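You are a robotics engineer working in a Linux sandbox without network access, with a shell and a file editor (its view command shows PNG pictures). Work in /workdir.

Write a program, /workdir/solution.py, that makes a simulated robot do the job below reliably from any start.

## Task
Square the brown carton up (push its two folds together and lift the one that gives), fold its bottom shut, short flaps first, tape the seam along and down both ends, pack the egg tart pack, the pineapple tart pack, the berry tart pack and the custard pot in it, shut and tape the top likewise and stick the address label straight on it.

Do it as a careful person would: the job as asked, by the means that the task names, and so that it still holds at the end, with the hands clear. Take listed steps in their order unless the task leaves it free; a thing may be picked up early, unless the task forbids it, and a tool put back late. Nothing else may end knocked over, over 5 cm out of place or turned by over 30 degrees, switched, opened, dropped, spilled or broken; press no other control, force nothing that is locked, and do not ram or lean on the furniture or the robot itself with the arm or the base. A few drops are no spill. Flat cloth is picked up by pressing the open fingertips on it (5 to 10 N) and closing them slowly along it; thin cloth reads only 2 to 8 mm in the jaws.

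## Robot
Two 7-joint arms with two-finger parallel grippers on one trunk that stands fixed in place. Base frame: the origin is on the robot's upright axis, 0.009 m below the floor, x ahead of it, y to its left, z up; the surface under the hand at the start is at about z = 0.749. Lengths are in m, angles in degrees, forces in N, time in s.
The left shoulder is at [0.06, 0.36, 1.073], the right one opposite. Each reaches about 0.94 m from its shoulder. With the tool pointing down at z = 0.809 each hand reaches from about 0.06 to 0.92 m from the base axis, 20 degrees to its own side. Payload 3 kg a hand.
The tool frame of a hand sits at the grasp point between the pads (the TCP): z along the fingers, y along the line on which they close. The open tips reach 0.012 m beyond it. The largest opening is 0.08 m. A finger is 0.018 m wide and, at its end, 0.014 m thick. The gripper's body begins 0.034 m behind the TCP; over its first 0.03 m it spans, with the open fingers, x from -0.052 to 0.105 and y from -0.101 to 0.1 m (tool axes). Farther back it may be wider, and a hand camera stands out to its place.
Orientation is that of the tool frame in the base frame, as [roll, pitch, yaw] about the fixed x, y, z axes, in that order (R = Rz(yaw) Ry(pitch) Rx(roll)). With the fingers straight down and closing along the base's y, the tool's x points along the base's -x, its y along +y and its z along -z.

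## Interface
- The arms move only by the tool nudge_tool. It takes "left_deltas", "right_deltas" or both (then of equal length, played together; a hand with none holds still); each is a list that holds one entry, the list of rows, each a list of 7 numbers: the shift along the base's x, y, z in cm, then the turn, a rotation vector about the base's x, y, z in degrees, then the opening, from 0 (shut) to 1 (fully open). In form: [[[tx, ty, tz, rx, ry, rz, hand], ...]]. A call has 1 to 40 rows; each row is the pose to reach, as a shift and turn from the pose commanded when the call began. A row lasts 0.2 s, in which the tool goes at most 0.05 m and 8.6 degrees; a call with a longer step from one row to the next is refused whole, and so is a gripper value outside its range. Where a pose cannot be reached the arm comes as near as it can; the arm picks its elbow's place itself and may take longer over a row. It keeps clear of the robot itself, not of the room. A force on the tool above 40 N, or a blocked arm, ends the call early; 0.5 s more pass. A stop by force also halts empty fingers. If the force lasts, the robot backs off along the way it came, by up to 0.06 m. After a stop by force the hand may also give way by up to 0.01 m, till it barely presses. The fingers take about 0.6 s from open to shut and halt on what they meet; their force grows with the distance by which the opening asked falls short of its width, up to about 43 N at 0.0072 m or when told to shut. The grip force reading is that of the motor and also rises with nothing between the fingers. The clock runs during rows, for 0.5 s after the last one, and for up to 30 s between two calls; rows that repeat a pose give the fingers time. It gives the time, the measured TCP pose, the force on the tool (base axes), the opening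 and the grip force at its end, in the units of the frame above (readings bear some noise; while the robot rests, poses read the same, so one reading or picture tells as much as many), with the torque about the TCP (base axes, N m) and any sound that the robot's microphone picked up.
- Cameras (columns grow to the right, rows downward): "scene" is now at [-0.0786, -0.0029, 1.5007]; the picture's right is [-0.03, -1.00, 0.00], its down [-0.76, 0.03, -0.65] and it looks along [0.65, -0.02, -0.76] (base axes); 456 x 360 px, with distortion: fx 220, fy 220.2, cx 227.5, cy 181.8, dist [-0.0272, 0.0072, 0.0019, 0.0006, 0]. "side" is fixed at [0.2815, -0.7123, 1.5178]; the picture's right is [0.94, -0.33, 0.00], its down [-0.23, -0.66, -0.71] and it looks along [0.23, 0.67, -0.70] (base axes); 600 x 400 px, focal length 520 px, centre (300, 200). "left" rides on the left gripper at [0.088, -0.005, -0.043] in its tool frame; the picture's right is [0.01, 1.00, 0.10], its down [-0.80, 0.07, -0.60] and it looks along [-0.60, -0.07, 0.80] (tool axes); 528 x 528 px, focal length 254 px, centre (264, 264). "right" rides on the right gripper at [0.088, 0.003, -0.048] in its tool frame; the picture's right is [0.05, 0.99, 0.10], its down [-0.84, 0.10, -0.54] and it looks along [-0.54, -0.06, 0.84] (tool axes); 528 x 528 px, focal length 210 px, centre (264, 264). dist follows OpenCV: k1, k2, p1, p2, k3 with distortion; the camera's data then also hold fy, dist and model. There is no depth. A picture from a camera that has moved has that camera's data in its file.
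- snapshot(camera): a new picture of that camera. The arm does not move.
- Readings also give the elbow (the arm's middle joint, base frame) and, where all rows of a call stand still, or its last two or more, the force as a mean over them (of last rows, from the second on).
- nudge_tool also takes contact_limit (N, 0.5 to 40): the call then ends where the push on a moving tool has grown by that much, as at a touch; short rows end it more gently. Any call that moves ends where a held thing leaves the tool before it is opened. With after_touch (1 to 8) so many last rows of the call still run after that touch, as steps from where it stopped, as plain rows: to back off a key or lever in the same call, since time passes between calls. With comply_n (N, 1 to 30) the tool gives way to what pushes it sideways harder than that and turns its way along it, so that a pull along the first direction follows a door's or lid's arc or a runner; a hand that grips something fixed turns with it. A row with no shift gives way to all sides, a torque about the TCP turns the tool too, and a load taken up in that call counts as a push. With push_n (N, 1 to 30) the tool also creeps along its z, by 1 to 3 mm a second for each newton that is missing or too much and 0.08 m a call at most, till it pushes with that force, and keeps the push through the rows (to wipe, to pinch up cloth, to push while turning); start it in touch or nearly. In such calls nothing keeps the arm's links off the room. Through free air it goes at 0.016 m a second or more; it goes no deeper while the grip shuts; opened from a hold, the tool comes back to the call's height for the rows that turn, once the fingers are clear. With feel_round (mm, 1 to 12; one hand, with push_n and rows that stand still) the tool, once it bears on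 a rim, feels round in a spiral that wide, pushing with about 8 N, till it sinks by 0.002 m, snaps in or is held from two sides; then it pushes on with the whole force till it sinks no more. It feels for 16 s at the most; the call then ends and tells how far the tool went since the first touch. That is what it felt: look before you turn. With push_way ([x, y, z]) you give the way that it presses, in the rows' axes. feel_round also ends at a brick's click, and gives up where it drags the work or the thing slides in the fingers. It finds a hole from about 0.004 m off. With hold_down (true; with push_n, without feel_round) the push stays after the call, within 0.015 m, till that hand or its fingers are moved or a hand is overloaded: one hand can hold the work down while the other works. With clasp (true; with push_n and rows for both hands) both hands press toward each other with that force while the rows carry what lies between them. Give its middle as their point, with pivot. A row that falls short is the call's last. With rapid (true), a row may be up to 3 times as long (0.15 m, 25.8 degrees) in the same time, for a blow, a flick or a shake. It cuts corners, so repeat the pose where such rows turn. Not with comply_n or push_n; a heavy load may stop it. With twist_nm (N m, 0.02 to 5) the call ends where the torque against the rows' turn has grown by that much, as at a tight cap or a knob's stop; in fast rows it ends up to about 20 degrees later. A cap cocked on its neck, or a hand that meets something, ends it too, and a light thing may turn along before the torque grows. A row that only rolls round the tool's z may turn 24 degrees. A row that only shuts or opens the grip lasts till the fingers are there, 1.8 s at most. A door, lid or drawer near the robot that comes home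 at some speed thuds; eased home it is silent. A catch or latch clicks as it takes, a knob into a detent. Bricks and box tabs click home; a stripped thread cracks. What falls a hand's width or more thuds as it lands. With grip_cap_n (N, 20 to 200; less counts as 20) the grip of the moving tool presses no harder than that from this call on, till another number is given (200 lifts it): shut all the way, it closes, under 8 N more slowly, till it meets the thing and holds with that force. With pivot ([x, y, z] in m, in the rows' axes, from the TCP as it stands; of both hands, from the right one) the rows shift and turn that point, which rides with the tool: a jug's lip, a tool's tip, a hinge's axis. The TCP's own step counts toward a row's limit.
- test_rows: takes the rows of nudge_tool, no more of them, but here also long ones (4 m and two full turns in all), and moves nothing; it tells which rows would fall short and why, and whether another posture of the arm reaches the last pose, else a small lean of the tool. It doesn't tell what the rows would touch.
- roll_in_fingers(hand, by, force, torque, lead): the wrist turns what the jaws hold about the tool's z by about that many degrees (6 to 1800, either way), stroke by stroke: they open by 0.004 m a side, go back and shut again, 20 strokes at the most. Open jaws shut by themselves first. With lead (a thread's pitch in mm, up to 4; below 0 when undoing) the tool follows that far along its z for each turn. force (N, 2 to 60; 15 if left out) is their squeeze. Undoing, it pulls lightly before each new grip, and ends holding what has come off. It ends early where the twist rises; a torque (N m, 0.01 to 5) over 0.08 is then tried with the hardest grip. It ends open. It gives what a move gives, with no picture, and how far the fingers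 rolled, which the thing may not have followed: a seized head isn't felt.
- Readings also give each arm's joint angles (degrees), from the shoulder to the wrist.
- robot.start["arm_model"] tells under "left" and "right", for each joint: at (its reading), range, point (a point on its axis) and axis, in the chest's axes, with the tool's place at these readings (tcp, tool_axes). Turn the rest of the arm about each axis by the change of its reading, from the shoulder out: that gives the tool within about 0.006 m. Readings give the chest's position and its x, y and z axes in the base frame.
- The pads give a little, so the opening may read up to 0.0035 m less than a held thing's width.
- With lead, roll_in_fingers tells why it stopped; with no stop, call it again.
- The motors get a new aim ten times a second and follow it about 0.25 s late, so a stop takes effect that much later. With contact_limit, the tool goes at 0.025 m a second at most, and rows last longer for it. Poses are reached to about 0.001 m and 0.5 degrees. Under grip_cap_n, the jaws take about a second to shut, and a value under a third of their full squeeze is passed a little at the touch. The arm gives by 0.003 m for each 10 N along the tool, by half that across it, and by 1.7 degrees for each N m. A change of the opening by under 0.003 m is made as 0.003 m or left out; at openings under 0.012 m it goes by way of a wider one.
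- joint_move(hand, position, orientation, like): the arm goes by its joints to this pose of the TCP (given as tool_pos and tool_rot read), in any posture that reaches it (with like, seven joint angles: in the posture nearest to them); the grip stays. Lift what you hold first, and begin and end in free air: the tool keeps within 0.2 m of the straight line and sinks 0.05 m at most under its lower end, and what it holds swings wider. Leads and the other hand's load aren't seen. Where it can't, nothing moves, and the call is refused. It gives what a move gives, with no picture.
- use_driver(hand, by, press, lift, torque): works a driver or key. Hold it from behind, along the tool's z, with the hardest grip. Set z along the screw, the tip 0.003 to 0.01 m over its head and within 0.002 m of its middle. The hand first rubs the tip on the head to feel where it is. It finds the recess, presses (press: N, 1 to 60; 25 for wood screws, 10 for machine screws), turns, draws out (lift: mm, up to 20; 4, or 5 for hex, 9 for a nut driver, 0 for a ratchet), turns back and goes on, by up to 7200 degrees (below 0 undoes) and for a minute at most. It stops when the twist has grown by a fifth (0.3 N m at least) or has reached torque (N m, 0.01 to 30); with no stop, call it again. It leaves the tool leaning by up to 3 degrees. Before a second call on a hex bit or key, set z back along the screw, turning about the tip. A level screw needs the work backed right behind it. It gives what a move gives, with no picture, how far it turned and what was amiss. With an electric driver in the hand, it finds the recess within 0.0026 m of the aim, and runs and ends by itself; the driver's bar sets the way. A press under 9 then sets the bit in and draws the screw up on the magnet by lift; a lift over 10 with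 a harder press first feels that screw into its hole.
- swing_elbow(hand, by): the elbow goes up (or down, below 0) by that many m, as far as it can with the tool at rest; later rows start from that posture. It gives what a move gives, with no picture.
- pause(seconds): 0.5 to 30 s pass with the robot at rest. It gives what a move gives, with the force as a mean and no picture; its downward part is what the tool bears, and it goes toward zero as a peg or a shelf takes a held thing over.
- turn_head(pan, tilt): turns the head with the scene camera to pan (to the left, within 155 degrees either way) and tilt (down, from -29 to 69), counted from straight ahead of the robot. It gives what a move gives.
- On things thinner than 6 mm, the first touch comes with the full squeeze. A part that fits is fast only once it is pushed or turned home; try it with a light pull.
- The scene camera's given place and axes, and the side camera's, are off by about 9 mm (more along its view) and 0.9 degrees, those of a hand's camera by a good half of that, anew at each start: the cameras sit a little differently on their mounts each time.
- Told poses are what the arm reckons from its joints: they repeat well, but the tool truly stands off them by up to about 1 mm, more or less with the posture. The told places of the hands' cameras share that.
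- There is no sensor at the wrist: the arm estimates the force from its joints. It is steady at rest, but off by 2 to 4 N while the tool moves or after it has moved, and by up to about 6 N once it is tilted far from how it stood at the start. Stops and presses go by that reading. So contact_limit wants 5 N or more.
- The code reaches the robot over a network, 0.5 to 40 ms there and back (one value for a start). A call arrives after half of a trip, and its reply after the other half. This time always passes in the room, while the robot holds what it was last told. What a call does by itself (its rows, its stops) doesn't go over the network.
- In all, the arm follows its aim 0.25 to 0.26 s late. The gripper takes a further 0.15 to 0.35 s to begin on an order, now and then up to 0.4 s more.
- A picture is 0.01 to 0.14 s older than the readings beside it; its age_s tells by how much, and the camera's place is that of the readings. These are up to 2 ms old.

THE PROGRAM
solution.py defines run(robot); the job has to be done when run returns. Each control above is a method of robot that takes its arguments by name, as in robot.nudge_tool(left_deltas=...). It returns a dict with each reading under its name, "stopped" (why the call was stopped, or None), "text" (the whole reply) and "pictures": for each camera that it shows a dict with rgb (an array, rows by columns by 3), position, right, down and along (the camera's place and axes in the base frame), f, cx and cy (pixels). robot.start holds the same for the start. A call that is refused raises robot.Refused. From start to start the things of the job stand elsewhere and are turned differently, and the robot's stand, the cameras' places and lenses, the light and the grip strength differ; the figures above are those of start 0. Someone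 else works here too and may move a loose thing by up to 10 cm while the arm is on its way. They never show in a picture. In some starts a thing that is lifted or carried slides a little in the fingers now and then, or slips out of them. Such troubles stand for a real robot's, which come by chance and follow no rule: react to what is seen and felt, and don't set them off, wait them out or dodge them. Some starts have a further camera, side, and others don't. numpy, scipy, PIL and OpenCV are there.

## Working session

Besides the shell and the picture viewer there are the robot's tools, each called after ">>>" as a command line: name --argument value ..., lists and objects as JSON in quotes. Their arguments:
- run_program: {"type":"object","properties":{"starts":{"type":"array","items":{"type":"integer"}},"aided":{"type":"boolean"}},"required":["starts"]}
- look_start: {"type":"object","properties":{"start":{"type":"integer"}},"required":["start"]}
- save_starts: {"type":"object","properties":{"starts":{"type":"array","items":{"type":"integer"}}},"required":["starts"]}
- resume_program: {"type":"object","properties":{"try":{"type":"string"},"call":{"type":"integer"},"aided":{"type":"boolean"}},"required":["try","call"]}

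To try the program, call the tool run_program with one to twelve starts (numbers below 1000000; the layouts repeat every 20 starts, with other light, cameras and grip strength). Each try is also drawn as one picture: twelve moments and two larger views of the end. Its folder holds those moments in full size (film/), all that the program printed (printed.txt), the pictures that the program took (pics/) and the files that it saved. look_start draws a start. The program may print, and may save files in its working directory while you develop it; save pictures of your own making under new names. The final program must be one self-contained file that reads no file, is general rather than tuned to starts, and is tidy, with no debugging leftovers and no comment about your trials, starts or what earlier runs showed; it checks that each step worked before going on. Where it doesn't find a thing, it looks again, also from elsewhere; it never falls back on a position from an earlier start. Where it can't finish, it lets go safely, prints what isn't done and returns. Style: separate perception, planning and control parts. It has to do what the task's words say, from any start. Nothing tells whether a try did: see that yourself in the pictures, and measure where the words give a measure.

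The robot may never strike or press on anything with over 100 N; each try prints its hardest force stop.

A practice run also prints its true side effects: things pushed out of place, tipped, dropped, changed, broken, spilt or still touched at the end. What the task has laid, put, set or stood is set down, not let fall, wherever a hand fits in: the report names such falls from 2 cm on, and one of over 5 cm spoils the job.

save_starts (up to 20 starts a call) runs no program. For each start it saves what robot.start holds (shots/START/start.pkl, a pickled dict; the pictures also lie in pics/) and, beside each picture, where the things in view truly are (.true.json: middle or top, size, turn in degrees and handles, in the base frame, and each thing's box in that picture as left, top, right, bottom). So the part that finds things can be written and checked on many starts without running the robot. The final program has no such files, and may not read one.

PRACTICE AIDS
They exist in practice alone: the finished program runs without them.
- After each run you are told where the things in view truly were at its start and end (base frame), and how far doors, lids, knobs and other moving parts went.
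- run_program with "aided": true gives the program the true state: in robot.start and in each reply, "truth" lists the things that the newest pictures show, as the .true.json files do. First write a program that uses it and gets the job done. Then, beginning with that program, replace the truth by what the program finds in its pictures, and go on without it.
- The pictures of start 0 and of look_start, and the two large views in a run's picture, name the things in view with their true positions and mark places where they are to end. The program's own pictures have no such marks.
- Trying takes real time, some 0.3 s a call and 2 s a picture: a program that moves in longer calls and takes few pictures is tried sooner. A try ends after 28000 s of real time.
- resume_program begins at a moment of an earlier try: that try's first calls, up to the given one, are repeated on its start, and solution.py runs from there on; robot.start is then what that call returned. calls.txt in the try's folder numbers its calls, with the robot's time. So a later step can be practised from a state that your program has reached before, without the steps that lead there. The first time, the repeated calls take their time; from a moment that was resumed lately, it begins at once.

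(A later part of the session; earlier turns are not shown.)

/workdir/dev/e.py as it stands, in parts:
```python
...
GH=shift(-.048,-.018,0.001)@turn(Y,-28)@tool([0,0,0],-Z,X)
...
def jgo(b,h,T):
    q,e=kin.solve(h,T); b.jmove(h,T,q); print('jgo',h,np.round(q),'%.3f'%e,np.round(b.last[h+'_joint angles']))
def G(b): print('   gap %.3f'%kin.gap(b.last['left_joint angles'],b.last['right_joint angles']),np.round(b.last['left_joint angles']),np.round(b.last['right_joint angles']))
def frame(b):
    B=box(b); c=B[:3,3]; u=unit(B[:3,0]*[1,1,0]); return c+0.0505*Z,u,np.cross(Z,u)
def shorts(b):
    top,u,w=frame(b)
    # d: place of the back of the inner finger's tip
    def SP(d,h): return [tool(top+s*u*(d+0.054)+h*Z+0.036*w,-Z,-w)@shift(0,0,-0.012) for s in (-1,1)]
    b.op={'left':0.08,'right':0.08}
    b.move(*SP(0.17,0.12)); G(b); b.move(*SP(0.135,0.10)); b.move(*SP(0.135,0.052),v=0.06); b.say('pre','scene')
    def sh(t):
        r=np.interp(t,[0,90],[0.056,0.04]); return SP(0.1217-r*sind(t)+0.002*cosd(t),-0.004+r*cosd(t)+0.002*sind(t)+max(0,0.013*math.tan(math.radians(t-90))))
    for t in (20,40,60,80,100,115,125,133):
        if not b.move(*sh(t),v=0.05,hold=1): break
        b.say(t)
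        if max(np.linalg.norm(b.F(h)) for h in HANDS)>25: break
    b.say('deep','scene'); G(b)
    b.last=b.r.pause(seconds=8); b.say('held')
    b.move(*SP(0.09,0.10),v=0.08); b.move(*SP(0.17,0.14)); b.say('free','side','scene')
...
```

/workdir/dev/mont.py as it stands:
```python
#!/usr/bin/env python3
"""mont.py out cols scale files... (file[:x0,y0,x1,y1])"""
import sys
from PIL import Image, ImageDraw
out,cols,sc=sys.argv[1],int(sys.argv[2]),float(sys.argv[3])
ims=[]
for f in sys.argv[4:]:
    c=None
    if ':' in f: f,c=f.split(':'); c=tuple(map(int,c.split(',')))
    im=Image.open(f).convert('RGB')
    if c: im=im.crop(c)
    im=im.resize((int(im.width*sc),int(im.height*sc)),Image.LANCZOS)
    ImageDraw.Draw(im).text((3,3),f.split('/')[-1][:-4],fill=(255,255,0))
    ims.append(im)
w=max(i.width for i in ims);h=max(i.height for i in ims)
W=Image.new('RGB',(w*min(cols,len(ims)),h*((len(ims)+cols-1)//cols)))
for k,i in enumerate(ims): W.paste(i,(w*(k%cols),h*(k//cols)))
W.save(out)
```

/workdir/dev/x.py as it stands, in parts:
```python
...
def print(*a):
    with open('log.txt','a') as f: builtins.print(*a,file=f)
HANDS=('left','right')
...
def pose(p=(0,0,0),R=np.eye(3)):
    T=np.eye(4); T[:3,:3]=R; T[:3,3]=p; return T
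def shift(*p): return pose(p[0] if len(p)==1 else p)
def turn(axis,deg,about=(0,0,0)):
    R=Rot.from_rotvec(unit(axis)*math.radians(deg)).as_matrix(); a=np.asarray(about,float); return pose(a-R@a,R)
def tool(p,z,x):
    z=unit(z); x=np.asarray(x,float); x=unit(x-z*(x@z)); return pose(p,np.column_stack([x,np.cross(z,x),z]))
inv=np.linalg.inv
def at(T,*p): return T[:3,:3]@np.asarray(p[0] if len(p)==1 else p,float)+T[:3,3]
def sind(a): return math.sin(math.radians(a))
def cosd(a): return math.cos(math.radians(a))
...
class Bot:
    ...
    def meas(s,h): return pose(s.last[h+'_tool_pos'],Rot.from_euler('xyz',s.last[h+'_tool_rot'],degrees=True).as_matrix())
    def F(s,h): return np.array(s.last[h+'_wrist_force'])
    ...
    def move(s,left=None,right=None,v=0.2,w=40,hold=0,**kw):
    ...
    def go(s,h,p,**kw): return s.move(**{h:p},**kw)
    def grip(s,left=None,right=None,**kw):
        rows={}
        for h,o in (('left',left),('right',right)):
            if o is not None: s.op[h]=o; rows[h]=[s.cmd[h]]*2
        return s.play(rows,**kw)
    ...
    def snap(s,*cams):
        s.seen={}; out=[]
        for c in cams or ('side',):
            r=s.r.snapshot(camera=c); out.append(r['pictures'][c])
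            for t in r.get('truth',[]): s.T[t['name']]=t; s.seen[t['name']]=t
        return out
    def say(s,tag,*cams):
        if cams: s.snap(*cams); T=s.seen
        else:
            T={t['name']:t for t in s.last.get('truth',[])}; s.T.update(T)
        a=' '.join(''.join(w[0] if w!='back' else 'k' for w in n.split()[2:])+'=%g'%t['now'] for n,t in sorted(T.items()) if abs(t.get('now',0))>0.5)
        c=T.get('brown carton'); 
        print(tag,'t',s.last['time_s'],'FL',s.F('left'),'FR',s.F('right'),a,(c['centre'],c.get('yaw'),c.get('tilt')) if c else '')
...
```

>>> resume_program --try "022_start4" --call 49 --aided true

```text
start 4: the program crashed; ended at 106 s after 18 calls; force stops 0; side effects: none; picture: runs/023_start4/film.png
truly, at the start (base frame, m): brown carton middle [0.45, 0.073, 0.744], turned -92.0 degrees; egg tart pack middle [0.281, 0.254, 0.759], turned 102.0 degrees; brown carton inside top [0.405, 0.074, 0.825], turned -92.0 degrees; pineapple tart pack middle [0.394, 0.292, 0.759], turned 51.0 degrees; berry tart pack middle [0.653, 0.063, 0.759], turned -141.0 degrees; custard pot middle [0.586, 0.25, 0.77], turned -138.0 degrees; address label middle [0.822, -0.248, 0.817], turned -107.0 degrees; brown carton back wall middle [0.445, -0.087, 0.753], turned to 178.0 degrees (shut 90.0, open 0.0); brown carton back top flap middle [0.536, -0.09, 0.753], turned to 0.0 degrees (shut 90.0, open 0.0); brown carton right wall middle [0.443, -0.127, 0.746], turned to 2.0 degrees (shut 90.0, open 0.0); brown carton back bottom flap middle [0.353, -0.084, 0.753], turned to 0.0 degrees (shut 90.0, open 0.0); brown carton right bottom flap middle [0.356, -0.124, 0.746], turned to -0.0 degrees (shut 90.0, open 0.0);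 brown carton front top flap middle [0.541, 0.07, 0.744], turned to 0.0 degrees (shut 90.0, open 0.0); brown carton left top flap middle [0.539, 0.11, 0.75], turned to 0.0 degrees (shut 90.0, open 0.0); brown carton left wall middle [0.451, 0.113, 0.75], turned to 2.0 degrees (shut 90.0, open 0.0); folded white t-shirt middle [0.446, 0.533, 0.791], turned -87.0 degrees
truly, at the end (base frame, m): brown carton middle [0.408, 0.054, 0.87], turned -112.0 degrees; egg tart pack middle [0.281, 0.254, 0.759], turned 102.0 degrees; brown carton inside top [0.473, 0.027, 0.931], turned -112.0 degrees; pineapple tart pack middle [0.394, 0.292, 0.759], turned 51.0 degrees; berry tart pack middle [0.653, 0.063, 0.759], turned -141.0 degrees; custard pot middle [0.586, 0.25, 0.77], turned -138.0 degrees; address label middle [0.822, -0.248, 0.817], turned -107.0 degrees; brown carton left bottom flap middle [0.503, 0.101, 0.924], turned to 102.7 degrees (shut 90.0, open 0.0); brown carton left wall middle [0.527, 0.134, 0.888], turned to 87.9 degrees (shut 90.0, open 0.0); brown carton front bottom flap middle [0.39, 0.061, 0.959], turned to -0.2 degrees (shut 90.0, open 0.0); brown carton back bottom flap middle [0.536, -0.004, 0.995], turned to -0.5 degrees (shut 90.0, open 0.0); brown carton right bottom flap middle [0.441, -0.051, 0.937], turned to 85.0 degrees (shut 90.0, open 0.0); brown carton right wall middle [0.435, -0.092, 0.888], turned to 87.9 degrees (shut 90.0, open 0.0); brown carton back wall middle [0.554, -0.012, 0.905], turned to 92.1 degrees (shut 90.0, open 0.0); brown carton left top flap middle [0.544, 0.127, 0.802], turned to -0.0 degrees (shut 90.0, open 0.0); red tape gun middle [0.499, -0.312, 0.771], turned 2.0 degrees
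truly, parts that move: brown carton back wall turns from 90 (shut) to 0 (open) degrees: 178 at the start, 89.6 to 178 on the way, 92.1 at the end; brown carton back top flap turns from 90 (shut) to 0 (open) degrees: 0 at the start, -0.8 to 0.7 on the way, -0.3 at the end; brown carton right wall turns from 90 (shut) to 0 (open) degrees: 2 at the start, 2 to 90.4 on the way, 87.9 at the end; brown carton back bottom flap turns from 90 (shut) to 0 (open) degrees: 0 at the start, -4.6 to 0 on the way, -0.5 at the end; brown carton right bottom flap turns from 90 (shut) to 0 (open) degrees: -0 at the start, -0 to 140 on the way, 85 at the end; brown carton front top flap turns from 90 (shut) to 0 (open) degrees: 0 at the start, 0 to 0 on the way, 0 at the end; brown carton left top flap turns from 90 (shut) to 0 (open) degrees: 0 at the start, 0 to 0 on the way, -0 at the end; brown carton left wall turns from 90 (shut) to 0 (open) degrees: 2 at the start, 2 to 90.4 on the way, 87.9 at the end
Traceback (most recent call last):
  File "solution.py", line 18, in run
    jgo(b,h,shift(0.04*Z)@PF(s,0,0.07)); b.go(h,PF(s,0,0.04)); b.go(h,PF(s,0),v=0.05); b.grip(**{h:0}); b.say('pinch',h); print(b.W(h))
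    ~~~^^^^^^^^^^^^^^^^^^^^^^^^^^^^^^^^
  File "/workdir/dev/e.py", line 29, in jgo
    q,e=kin.solve(h,T); b.jmove(h,T,q); print('jgo',h,np.round(q),'%.3f'%e,np.round(b.last[h+'_joint angles']))
                        ~~~~~~~^^^^^^^
  File "/workdir/dev/x.py", line 70, in jmove
    s.last=s.r.joint_move(hand=h,position=T[:3,3].tolist(),orientation=Rot.from_matrix(T[:3,:3]).as_euler('xyz',degrees=True).tolist(),**({'like':list(map(float,like))} if like is not None else {})); s.cmd[h]=T
           ~~~~~~~~~~~~~~^^^^^^^^^^^^^^^^^^^^^^^^^^^^^^^^^^^^^^^^^^^^^^^^^^^^^^^^^^^^^^^^^^^^^^^^^^^^^^^^^^^^^^^^^^^^^^^^^^^^^^^^^^^^^^^^^^^^^^^^^^^^^^^^^^^^^^^^^^^^^^^^^^^^^^^^^^^^^^^^^^^^^^^^^^^^^
Refused: it found no way there; nothing moved
```

```bash
cd /workdir && cat > dev/show <<'E'
#!/bin/bash
cd /workdir; d=$(dev/last); cat $d/log.txt | sed 's/ kw=[0-9.]*//; s/ rw=[0-9.]*//; s/  */ /g' | cut -c1-170; tail -1 $d/calls.txt
E
chmod +x dev/show; dev/show; d=$(dev/last); python3 dev/mont.py v/a.png 4 1 $(ls $d/pics/*side.png | tail -1):100,0,556,360 $(ls $d/pics/*scene.png | tail -4 | sed '2d')
```

```text
130 t 74.8 FL [-0.7 0.6 7.7] FR [ 1.4 -2.8 5.4] ktf=-0.8 lbf=133.5 lw=90.2 rbf=132.6 ([0.386, -0.017, 0.873], -92.0, 90)
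140 t 75.9 FL [ 0.2 -3.3 6.7] FR [ 1.8 -1.7 4.7] ktf=-0.7 lbf=143.7 lw=90.2 rbf=138.9 ([0.386, -0.017, 0.873], -92.0, 90)
150 t 77.1 FL [ 2.2 -3.9 7.9] FR [ 1.6 -2. 4.7] ktf=-0.8 lbf=151.5 lw=90.2 rbf=139.3 ([0.386, -0.017, 0.873], -92.0, 90)
160 t 78.2 FL [-1.1 -3.6 5.6] FR [ 1.5 -2. 4.4] ktf=-0.8 lbf=161.2 lw=90.2 rbf=139.7 ([0.386, -0.017, 0.873], -92.0, 90)
168 t 79.1 FL [-1.4 -4.9 5.2] FR [ 1.8 -1.9 4.2] ktf=-0.7 lbf=168.8 lw=90.2 rbf=139.8 ([0.386, -0.017, 0.873], -92.0, 90)
held t 99.7 FL [-1.3 -4.8 4.7] FR [ 1.7 -2.1 4.2] ktf=-0.7 lbf=169.2 lw=90.2 rbf=140 ([0.386, -0.016, 0.873], -92.0, 90)
 ! {'heard': 'thud'}
free t 104.7 FL [ 0. -0.9 2. ] FR [ 0.8 -1.9 1. ] lbf=102.7 lw=87.9 rbf=85 ([0.408, 0.054, 0.87], -112.0, 78)
66 106.4 s nudge_tool
```

View /workdir/v/a.png

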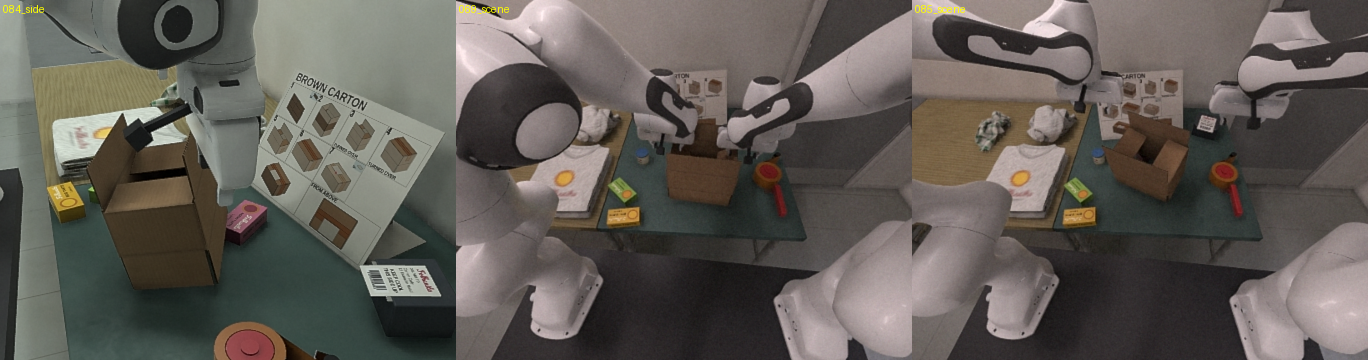

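```bash
cd /workdir
cat > solution.py <<'E'
import sys; sys.path.insert(0,'/workdir/dev')
from e import *
def run(robot):
    b=Bot(robot); top,u,w=frame(b)
    b.op={'left':0.08,'right':0.08}
    park=lambda s: tool([0.45,-s*0.38,1.1],-Z,-X)
    b.move(park(-1),park(1))
    for h,s in (('right',1),('left',-1)):
        jgo(b,h,park(s))
        p=b.snap(h)[0]; print(h,'cam',at(inv(b.meas(h)),p['position']))
        for side,depth,yaw,guess in ((1,.10,0,.10),(-1,.07,0,.03),(1,.065,0,.095),(-1,.10,0,.03),(1,.15,0,.10),(-1,.10,10,.035),(-1,.10,-10,.035),(-1,.13,0,.035),(-1,.165,0,.035)):
            top,u,w=frame(b)
            P=lambda d,z: tool(top+side*w*(0.0835+d)+Z*(0.08-z)+u*(0.07*np.sign(yaw)*-1),-Z,turn(Z,yaw)[:3,:3]@-w)@shift(0,0,-0.012)
            b.go(h,[P(guess+0.035,-0.03),P(guess+0.035,depth)]); b.go(h,P(guess,depth),v=0.02,hold=1); M=b.meas(h)
            b.go(h,[P(guess+0.035,depth),P(guess+0.035,-0.03)])
            t2,u2,w2=frame(b)
            print(h,side,depth,yaw,'ext %.4f'%(side*(M[:3,3]-t2)@w2-0.0835),'n',(M[:3,:3].T@w2*-side).round(3))
        b.go(h,park(s))
E
```

```text
(no output)
```

>>> resume_program --try "020_start4" --call 35 --aided true

```text
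start 4: the program ran to its end; ended at 137 s after 74 calls; force stops 0; side effects: none; picture: runs/024_start4/film.png
truly, at the start (base frame, m): brown carton middle [0.45, 0.073, 0.744], turned -92.0 degrees; egg tart pack middle [0.281, 0.254, 0.759], turned 102.0 degrees; brown carton inside top [0.405, 0.074, 0.825], turned -92.0 degrees; pineapple tart pack middle [0.394, 0.292, 0.759], turned 51.0 degrees; berry tart pack middle [0.653, 0.063, 0.759], turned -141.0 degrees; custard pot middle [0.586, 0.25, 0.77], turned -138.0 degrees; address label middle [0.822, -0.248, 0.817], turned -107.0 degrees; brown carton back wall middle [0.445, -0.087, 0.753], turned to 178.0 degrees (shut 90.0, open 0.0); brown carton back top flap middle [0.536, -0.09, 0.753], turned to 0.0 degrees (shut 90.0, open 0.0); brown carton right wall middle [0.443, -0.127, 0.746], turned to 2.0 degrees (shut 90.0, open 0.0); brown carton back bottom flap middle [0.353, -0.084, 0.753], turned to 0.0 degrees (shut 90.0, open 0.0); brown carton right bottom flap middle [0.356, -0.124, 0.746], turned to -0.0 degrees (shut 90.0, open 0.0); brown carton front top flap middle [0.541, 0.07, 0.744], turned to 0.0 degrees (shut 90.0, open 0.0); brown carton left top flap middle [0.539, 0.11, 0.75], turned to 0.0 degrees (shut 90.0, open 0.0); brown carton left wall middle [0.451, 0.113, 0.75], turned to 2.0 degrees (shut 90.0, open 0.0); folded white t-shirt middle [0.446, 0.533, 0.791], turned -87.0 degrees
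truly, at the end (base frame, m): brown carton middle [0.473, -0.015, 0.873], turned -85.0 degrees; egg tart pack middle [0.281, 0.254, 0.759], turned 102.0 degrees; brown carton inside top [0.554, -0.008, 0.918], turned -85.0 degrees; pineapple tart pack middle [0.394, 0.292, 0.759], turned 51.0 degrees; berry tart pack middle [0.692, 0.066, 0.759], turned -134.0 degrees; custard pot middle [0.586, 0.25, 0.77], turned -138.0 degrees; address label middle [0.822, -0.248, 0.817], turned -107.0 degrees; brown carton back bottom flap middle [0.635, -0.031, 0.965], turned to 0.8 degrees (shut 90.0, open 0.0); brown carton back wall middle [0.636, -0.031, 0.873], turned to 100.6 degrees (shut 90.0, open 0.0); brown carton left bottom flap middle [0.545, 0.098, 0.961], turned to -0.0 degrees (shut 90.0, open 0.0); carton leaflet middle [0.865, 0.087, 0.875], turned -76.0 degrees; brown carton right bottom flap middle [0.564, -0.145, 0.961], turned to 0.0 degrees (shut 90.0, open 0.0); brown carton left wall middle [0.545, 0.098, 0.873], turned to 79.4 degrees (shut 90.0, open 0.0); brown carton back top flap middle [0.635, -0.031, 0.782], turned to 0.7 degrees (shut 90.0, open 0.0); brown carton front bottom flap middle [0.473, -0.015, 0.965], turned to 0.2 degrees (shut 90.0, open 0.0); brown carton right wall middle [0.564, -0.145, 0.873], turned to 79.4 degrees (shut 90.0, open 0.0)
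truly, parts that move: brown carton back wall turns from 90 (shut) to 0 (open) degrees: 178 at the start, 89.6 to 178 on the way, 100.6 at the end; brown carton back top flap turns from 90 (shut) to 0 (open) degrees: 0 at the start, 0 to 0.7 on the way, 0.7 at the end; brown carton right wall turns from 90 (shut) to 0 (open) degrees: 2 at the start, 2 to 90.4 on the way, 79.4 at the end; brown carton back bottom flap turns from 90 (shut) to 0 (open) degrees: 0 at the start, 0 to 0.8 on the way, 0.8 at the end; brown carton right bottom flap turns from 90 (shut) to 0 (open) degrees: -0 at the start, -0 to -0 on the way, 0 at the end; brown carton front top flap turns from 90 (shut) to 0 (open) degrees: 0 at the start, 0 to 0.6 on the way, 0.6 at the end; brown carton left top flap turns from 90 (shut) to 0 (open) degrees: 0 at the start, 0 to 0 on the way, -0 at the end; brown carton left wall turns from 90 (shut) to 0 (open) degrees: 2 at the start, 2 to 90.4 on the way, 79.4 at the end
```

```bash
cd /workdir && dev/show
```

```text
jgo right [ -6. -29. 3. 143. 2. 66. -4.] 0.000 [ -6. -29. 3. 143. 1. 66. -4.]
right cam [ 0.0875 0.0028 -0.0447]
right 1 0.1 0 ext 0.1091 n [1. 0.001 0.002]
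right -1 0.07 0 ext 0.0516 n [-1. 0.001 0. ]
right 1 0.065 0 ext 0.0970 n [ 1. -0.001 0.003]
right -1 0.1 0 ext 0.0521 n [-1. 0.001 -0.002]
right 1 0.15 0 ext 0.1091 n [1. 0.001 0.002]
right -1 0.1 10 ext 0.0535 n [-0.976 -0.217 -0.001]
right -1 0.1 -10 ext 0.0534 n [-0.963 0.271 0.004]
right -1 0.13 0 ext 0.0512 n [-0.999 0.034 -0.002]
right -1 0.165 0 ext 0.0516 n [-1. 0.031 -0. ]
jgo left [ -6. -29. 3. 143. 2. 66. -4.] 0.000 [ -6. -29. 3. 143. 2. 66. -4.]
left cam [ 0.0831 -0.0055 -0.0418]
 ! {'left hand out of reach, approached as far as the arm can': 'row 13 (row 13: the arm is stretched; short by 0.019 m and 0.0 degrees)'}
 ! off left [-0.012 0.0144 0.1314] 0.12253811434420223 [22.6, 61.4, 14.8, 26.3, -13.0, 93.0, 33.5]
109 136.8 s nudge_tool
```

```bash
cd /workdir
python3 - <<'E'
s=open('dev/e.py').read()
s=s[:s.index('def shorts')]
s+='''
def shorts(b,T=(150,150)):
    top,u,w=frame(b)
    def SP(s,d,h): return pose(top+s*u*d+h*Z+0.0*w)@turn(w,s*8)@shift(s*u*0.04)@tool([0,0,0],-Z,-w)@shift(0,0,-0.012)   # pad edge of inner finger
    both=lambda d,h:[SP(s,d,h) for s in (-1,1)]
    b.op={'left':0.08,'right':0.08}
    b.move(*both(0.19,0.12)); b.move(*both(0.155,0.10)); b.move(*both(0.155,0.055),v=0.08); b.say('pre')
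    W=[both(*p) for p in ((0.138,0.055),(0.118,0.05),(0.104,0.035),(0.10,0.01),(0.10,-0.02))]
    b.move([p[0] for p in W],[p[1] for p in W],v=0.04); b.say('mid')
    b.move(*[SP(s,0.1217-0.036*sind(t)+0.002*cosd(t),-0.004+0.036*cosd(t)+0.002*sind(t)) for s,t in zip((-1,1),T)],v=0.03)
    b.last=b.r.pause(seconds=8); b.say('held')
    W=[both(*p) for p in ((0.102,0.02),(0.14,0.07),(0.2,0.14))]
    b.move([p[0] for p in W],[p[1] for p in W],v=0.06); b.say('free','side')
def longs(b):
    top,u,w=frame(b)
    def LP(lat,h,lean,du=0.0):   # inner edge of tips
        return [tool(top+s*w*lat-s*u*du+h*Z,-Z*cosd(lean)-s*w*sind(lean),s*w)@shift(0.009,0,-0.012) for s in (1,-1)]
    P=LP(0.11,0.15,15,0.22); jgo(b,'left',P[0]); jgo(b,'right',P[1])
    b.move(*LP(0.11,0.11,20)); G(b); b.move(*LP(0.10,0.066,20),v=0.06); b.say('pre','scene')
    def lo(t):
        r=np.interp(t,[0,45,90],[0.066,0.055,0.035]); return LP(0.0815-r*sind(t)+0.002*cosd(t),r*cosd(t)+0.003*sind(t),np.interp(t,[0,60],[20,25]))
    for t in (10,20,40,60,75,85,90,93):
        if not b.move(*lo(t),v=0.05,hold=1): break
        b.say(t)
        if max(np.linalg.norm(b.F(h)) for h in HANDS)>22: break
    G(b); b.last=b.r.pause(seconds=10); b.say('held','scene')
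    b.move(*LP(0.07,0.05,25),v=0.06); b.move(*LP(0.10,0.10,20)); b.move(*LP(0.1,0.14,10,0.22)); b.say('free','side','scene')
'''
open('dev/e.py','w').write(s)
E
cat > solution.py <<'E'
import sys; sys.path.insert(0,'/workdir/dev')
from e import *
def run(robot):
    b=Bot(robot); shorts(b); longs(b)
    g=b.T['red tape gun']; Gn=pose(g['centre'])@turn(Z,g['yaw']); H=Gn@GH
    b.op['right']=0.06
    b.go('right',[shift(0.25*Z)@H,shift(0.08*Z)@H]); b.go('right',H,v=0.05); b.grip(right=0); print(b.W('right'))
    b.go('right',shift(0.25*Z)@H,v=0.1); b.say('gun','right','side'); print(b.T['red tape gun'],(b.meas('right')@inv(GH))[:3,3])
E
```

```text
(no output)
```

>>> resume_program --try "020_start4" --call 35 --aided true

```text
start 4: the program ran to its end; ended at 121 s after 32 calls; force stops 0; side effects: none; picture: runs/025_start4/film.png
truly, at the start (base frame, m): brown carton middle [0.45, 0.073, 0.744], turned -92.0 degrees; egg tart pack middle [0.281, 0.254, 0.759], turned 102.0 degrees; brown carton inside top [0.405, 0.074, 0.825], turned -92.0 degrees; pineapple tart pack middle [0.394, 0.292, 0.759], turned 51.0 degrees; berry tart pack middle [0.653, 0.063, 0.759], turned -141.0 degrees; custard pot middle [0.586, 0.25, 0.77], turned -138.0 degrees; address label middle [0.822, -0.248, 0.817], turned -107.0 degrees; brown carton back wall middle [0.445, -0.087, 0.753], turned to 178.0 degrees (shut 90.0, open 0.0); brown carton back top flap middle [0.536, -0.09, 0.753], turned to 0.0 degrees (shut 90.0, open 0.0); brown carton right wall middle [0.443, -0.127, 0.746], turned to 2.0 degrees (shut 90.0, open 0.0); brown carton back bottom flap middle [0.353, -0.084, 0.753], turned to 0.0 degrees (shut 90.0, open 0.0); brown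 carton right bottom flap middle [0.356, -0.124, 0.746], turned to -0.0 degrees (shut 90.0, open 0.0); brown carton front top flap middle [0.541, 0.07, 0.744], turned to 0.0 degrees (shut 90.0, open 0.0); brown carton left top flap middle [0.539, 0.11, 0.75], turned to 0.0 degrees (shut 90.0, open 0.0); brown carton left wall middle [0.451, 0.113, 0.75], turned to 2.0 degrees (shut 90.0, open 0.0); folded white t-shirt middle [0.446, 0.533, 0.791], turned -87.0 degrees
truly, at the end (base frame, m): brown carton middle [0.387, -0.016, 0.873], turned -92.0 degrees; egg tart pack middle [0.281, 0.254, 0.759], turned 102.0 degrees; brown carton inside top [0.469, -0.019, 0.918], turned -92.0 degrees; pineapple tart pack middle [0.394, 0.292, 0.759], turned 51.0 degrees; berry tart pack middle [0.653, 0.063, 0.759], turned -141.0 degrees; custard pot middle [0.586, 0.25, 0.77], turned -138.0 degrees; address label middle [0.822, -0.248, 0.817], turned -107.0 degrees; brown carton left bottom flap middle [0.472, 0.061, 0.922], turned to 87.9 degrees (shut 90.0, open 0.0); brown carton right wall middle [0.464, -0.142, 0.873], turned to 89.6 degrees (shut 90.0, open 0.0); brown carton right bottom flap middle [0.466, -0.101, 0.922], turned to 87.7 degrees (shut 90.0, open 0.0); brown carton left wall middle [0.474, 0.102, 0.873], turned to 89.6 degrees (shut 90.0, open 0.0); brown carton back bottom flap middle [0.518, -0.022, 0.948], turned to 53.1 degrees (shut 90.0, open 0.0); red tape gun middle [0.499, -0.312, 0.771], turned 2.0 degrees; brown carton back wall middle [0.551, -0.024, 0.873], turned to 90.4 degrees (shut 90.0, open 0.0); brown carton front bottom flap middle [0.42, -0.017, 0.948], turned to 53.1 degrees (shut 90.0, open 0.0); brown carton right top flap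 middle [0.464, -0.142, 0.786], turned to 0.0 degrees (shut 90.0, open 0.0)
truly, parts that move: brown carton back wall turns from 90 (shut) to 0 (open) degrees: 178 at the start, 89.6 to 178 on the way, 90.4 at the end; brown carton back top flap turns from 90 (shut) to 0 (open) degrees: 0 at the start, 0 to 1 on the way, 1 at the end; brown carton right wall turns from 90 (shut) to 0 (open) degrees: 2 at the start, 2 to 90.4 on the way, 89.6 at the end; brown carton back bottom flap turns from 90 (shut) to 0 (open) degrees: 0 at the start, 0 to 90.3 on the way, 53.1 at the end; brown carton right bottom flap turns from 90 (shut) to 0 (open) degrees: -0 at the start, -0 to 145.7 on the way, 87.7 at the end; brown carton front top flap turns from 90 (shut) to 0 (open) degrees: 0 at the start, 0 to 1.3 on the way, 1.3 at the end; brown carton left top flap turns from 90 (shut) to 0 (open) degrees: 0 at the start, 0 to 0 on the way, -0 at the end; brown carton left wall turns from 90 (shut) to 0 (open) degrees: 2 at the start, 2 to 90.4 on the way, 89.6 at the end
```

```bash
cd /workdir && dev/show; d=$(dev/last); python3 dev/mont.py v/a.png 4 1 $(ls $d/pics/*side.png | tail -2 | head -1):100,0,556,360 $(ls $d/pics/*scene.png | tail -2)
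```

```text
pre t 64.4 FL [ 0.8 -0.1 1.6] FR [ 1.8 -2. 2.2] lw=90.4 ([0.388, -0.017, 0.873], -92.0, 90)
mid t 68.4 FL [-0.2 -1. 9. ] FR [ 2.5 -2.3 9.5] lbf=123.7 lw=90.2 rbf=122.7 ([0.388, -0.017, 0.873], -92.0, 90)
held t 78.0 FL [-0.6 -2.7 6.9] FR [ 0.9 -0.5 6.2] lbf=146 lw=90.2 rbf=145.7 ([0.388, -0.017, 0.873], -92.0, 90)
free t 82.4 FL [-1.7 -1.3 0.3] FR [ 1.9 -1.4 0.7] lbf=88 lw=89.8 rbf=87.8 ([0.388, -0.017, 0.873], -92.0, 90)
jgo left [ 13. 12. 3. 100. 3. 84. -167.] 0.000 [ 12. 12. 5. 99. 2. 84. -167.]
jgo right [ 24. -56. 4. 166. -4. 57. 31.] 0.000 [ 24. -56. 4. 166. -5. 57. 31.]
 gap 0.099 [ 24. 34. 13. 74. 4. 90. -148.] [ 22. -23. 32. 148. -6. 41. 60.]
pre t 92.9 FL [1.4 1.3 1.1] FR [ 0.4 -1.5 1.4] lbf=88 lw=89.8 rbf=87.8 ([0.388, -0.017, 0.873], -92.0, 90)
10 t 94.3 FL [ 3.6 -0.1 2.8] FR [-3.3 -2.3 1.2] kbf=8.8 fbf=9.3 lbf=87.9 lw=89.7 rbf=87.7 ([0.388, -0.016, 0.873], -92.0, 90)
20 t 95.4 FL [7.6 0.1 3.4] FR [-7.5 -2.8 2.2] kbf=17.2 fbf=18.1 lbf=87.9 lw=89.6 rbf=87.7 ([0.388, -0.016, 0.873], -92.0, 90)
40 t 96.8 FL [2.4 2.7 8.6] FR [-3. -3.4 8.3] kbf=36.5 fbf=37.8 lbf=87.9 lw=89.6 rbf=87.7 ([0.388, -0.016, 0.873], -92.0, 90)
60 t 97.9 FL [ 0.4 1.7 11.8] FR [ 1.8 -1. 8.5] kbf=55.1 fbf=56.3 lbf=87.9 lw=89.6 rbf=87.8 ([0.388, -0.016, 0.873], -92.0, 90)
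75 t 99.0 FL [-4.5 0.7 16.1] FR [ 4.1 -2.3 15.7] kbf=65.8 fbf=68.2 lbf=88.5 lw=89.6 rbf=88.4 ([0.388, -0.016, 0.873], -92.0, 90)
85 t 100.0 FL [-8.5 2.5 16.9] FR [ 8.8 -0.9 14.5] kbf=79.3 fbf=84 ftf=0.8 lbf=89.4 lw=89.6 rbf=89.3 ([0.387, -0.016, 0.873], -92.0, 90)
90 t 100.9 FL [-13.4 4.3 17.3] FR [11.4 -2.5 15. ] kbf=90.3 fbf=90.3 ftf=0.7 lbf=90 lw=89.6 rbf=90 ([0.388, -0.016, 0.873], -92.0, 90)
 gap 0.030 [ 25. 31. 13. 94. 8. 78. -148.] [ 5. -1. 40. 146. -47. 24. 88.]
held t 111.4 FL [-13.3 4.2 17.4] FR [11.1 -2.6 14.9] kbf=90.3 fbf=90.3 ftf=0.7 lbf=90 lw=89.6 rbf=90 ([0.388, -0.016, 0.873], -92.0, 90)
free t 116.4 FL [-0.7 -0.3 2.5] FR [ 2.8 -0.9 0.4] kbf=53.1 fbf=53.1 lbf=87.9 lw=89.6 rbf=87.7 ([0.387, -0.016, 0.873], -92.0, 90)
 ! {'right hand out of reach, approached as far as the arm can': 'row 21 (row 21: joint 7 at its end (1 is at the shoulder); short by 0.002 m and 3.0 degrees)'}
 ! off right [-0.0062 0.0055 0.1726] 11.032892083718021 [-64.3, -92.7, 66.6, 162.9, 90.8, 82.8, 118.6]
67 121.4 s nudge_tool
```

View /workdir/v/a.png

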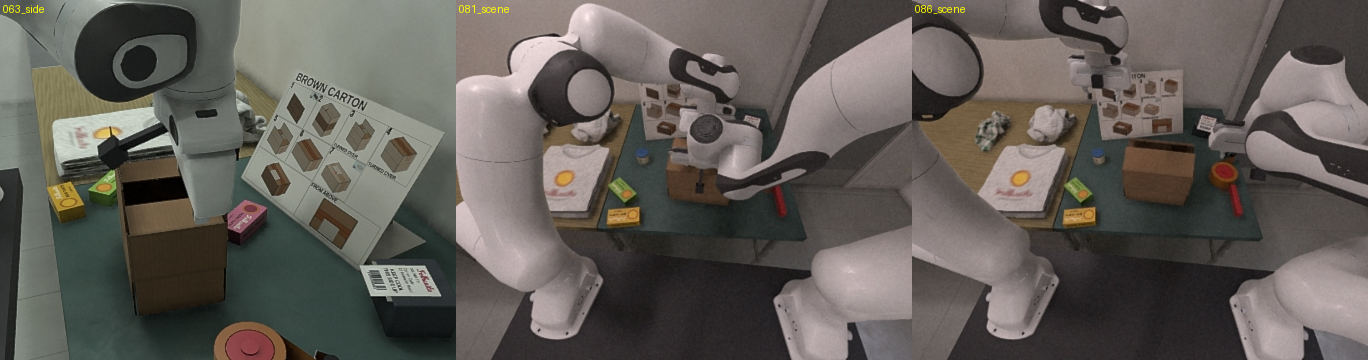

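```bash
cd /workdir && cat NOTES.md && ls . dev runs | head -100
```

```text
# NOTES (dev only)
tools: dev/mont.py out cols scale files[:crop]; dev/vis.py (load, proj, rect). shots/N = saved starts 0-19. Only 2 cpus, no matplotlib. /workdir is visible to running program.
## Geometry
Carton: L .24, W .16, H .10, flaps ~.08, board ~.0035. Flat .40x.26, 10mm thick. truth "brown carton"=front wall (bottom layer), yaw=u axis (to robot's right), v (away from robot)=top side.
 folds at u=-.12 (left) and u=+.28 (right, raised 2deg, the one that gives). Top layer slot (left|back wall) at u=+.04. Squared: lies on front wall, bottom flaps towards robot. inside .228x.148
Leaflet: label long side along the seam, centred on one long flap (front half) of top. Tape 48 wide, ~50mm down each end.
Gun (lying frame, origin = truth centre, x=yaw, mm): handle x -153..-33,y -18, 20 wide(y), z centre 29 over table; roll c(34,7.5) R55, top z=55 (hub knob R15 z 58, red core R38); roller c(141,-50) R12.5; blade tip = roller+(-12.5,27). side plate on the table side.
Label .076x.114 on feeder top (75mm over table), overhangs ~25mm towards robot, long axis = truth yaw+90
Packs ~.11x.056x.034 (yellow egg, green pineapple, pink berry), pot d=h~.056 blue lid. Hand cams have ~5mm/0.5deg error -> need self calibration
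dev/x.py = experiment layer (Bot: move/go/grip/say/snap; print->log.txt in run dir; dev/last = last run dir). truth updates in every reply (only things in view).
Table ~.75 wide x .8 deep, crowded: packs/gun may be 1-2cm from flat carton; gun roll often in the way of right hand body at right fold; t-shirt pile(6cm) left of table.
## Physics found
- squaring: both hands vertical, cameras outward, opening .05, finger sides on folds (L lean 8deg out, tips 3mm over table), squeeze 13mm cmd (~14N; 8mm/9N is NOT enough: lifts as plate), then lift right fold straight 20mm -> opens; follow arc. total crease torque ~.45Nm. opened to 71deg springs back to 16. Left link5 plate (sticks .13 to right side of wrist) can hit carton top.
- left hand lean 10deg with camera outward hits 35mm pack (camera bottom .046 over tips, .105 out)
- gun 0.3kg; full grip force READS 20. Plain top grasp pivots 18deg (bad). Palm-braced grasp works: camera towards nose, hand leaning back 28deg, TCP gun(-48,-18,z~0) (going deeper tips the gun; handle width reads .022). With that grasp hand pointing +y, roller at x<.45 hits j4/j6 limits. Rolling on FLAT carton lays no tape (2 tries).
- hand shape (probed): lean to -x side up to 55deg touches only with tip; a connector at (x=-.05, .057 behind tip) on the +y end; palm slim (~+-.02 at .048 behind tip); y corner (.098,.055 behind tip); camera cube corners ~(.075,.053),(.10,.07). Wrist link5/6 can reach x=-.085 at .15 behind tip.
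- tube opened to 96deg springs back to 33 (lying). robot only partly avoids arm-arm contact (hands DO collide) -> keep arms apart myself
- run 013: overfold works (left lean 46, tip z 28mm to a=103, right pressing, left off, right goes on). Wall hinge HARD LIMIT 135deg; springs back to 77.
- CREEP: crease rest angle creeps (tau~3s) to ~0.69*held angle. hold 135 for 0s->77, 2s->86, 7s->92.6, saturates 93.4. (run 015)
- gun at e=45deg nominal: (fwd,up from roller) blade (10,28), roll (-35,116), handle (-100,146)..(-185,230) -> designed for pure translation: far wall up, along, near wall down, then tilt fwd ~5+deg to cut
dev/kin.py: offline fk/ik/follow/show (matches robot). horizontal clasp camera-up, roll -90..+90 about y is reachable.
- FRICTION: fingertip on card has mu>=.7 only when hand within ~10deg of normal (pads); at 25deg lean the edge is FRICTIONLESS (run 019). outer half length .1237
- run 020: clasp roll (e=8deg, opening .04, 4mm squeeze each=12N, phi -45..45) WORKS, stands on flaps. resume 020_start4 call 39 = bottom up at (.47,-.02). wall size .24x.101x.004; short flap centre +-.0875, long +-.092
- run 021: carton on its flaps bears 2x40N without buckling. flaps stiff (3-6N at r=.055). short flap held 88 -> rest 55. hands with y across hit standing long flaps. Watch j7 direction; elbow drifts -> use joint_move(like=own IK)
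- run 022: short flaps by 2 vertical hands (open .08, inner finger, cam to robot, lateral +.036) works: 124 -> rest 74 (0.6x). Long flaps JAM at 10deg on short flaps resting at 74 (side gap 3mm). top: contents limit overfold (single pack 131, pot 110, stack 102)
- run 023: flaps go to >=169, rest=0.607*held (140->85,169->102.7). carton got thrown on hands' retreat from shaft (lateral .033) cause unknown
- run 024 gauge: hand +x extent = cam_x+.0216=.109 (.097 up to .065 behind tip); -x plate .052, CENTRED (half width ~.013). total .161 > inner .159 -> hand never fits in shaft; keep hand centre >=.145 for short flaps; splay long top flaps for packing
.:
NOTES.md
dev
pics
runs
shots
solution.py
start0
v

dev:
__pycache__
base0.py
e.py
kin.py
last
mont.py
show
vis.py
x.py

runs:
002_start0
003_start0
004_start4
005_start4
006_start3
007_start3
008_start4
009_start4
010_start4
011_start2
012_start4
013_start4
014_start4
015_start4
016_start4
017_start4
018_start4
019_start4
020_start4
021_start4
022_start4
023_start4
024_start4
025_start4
```

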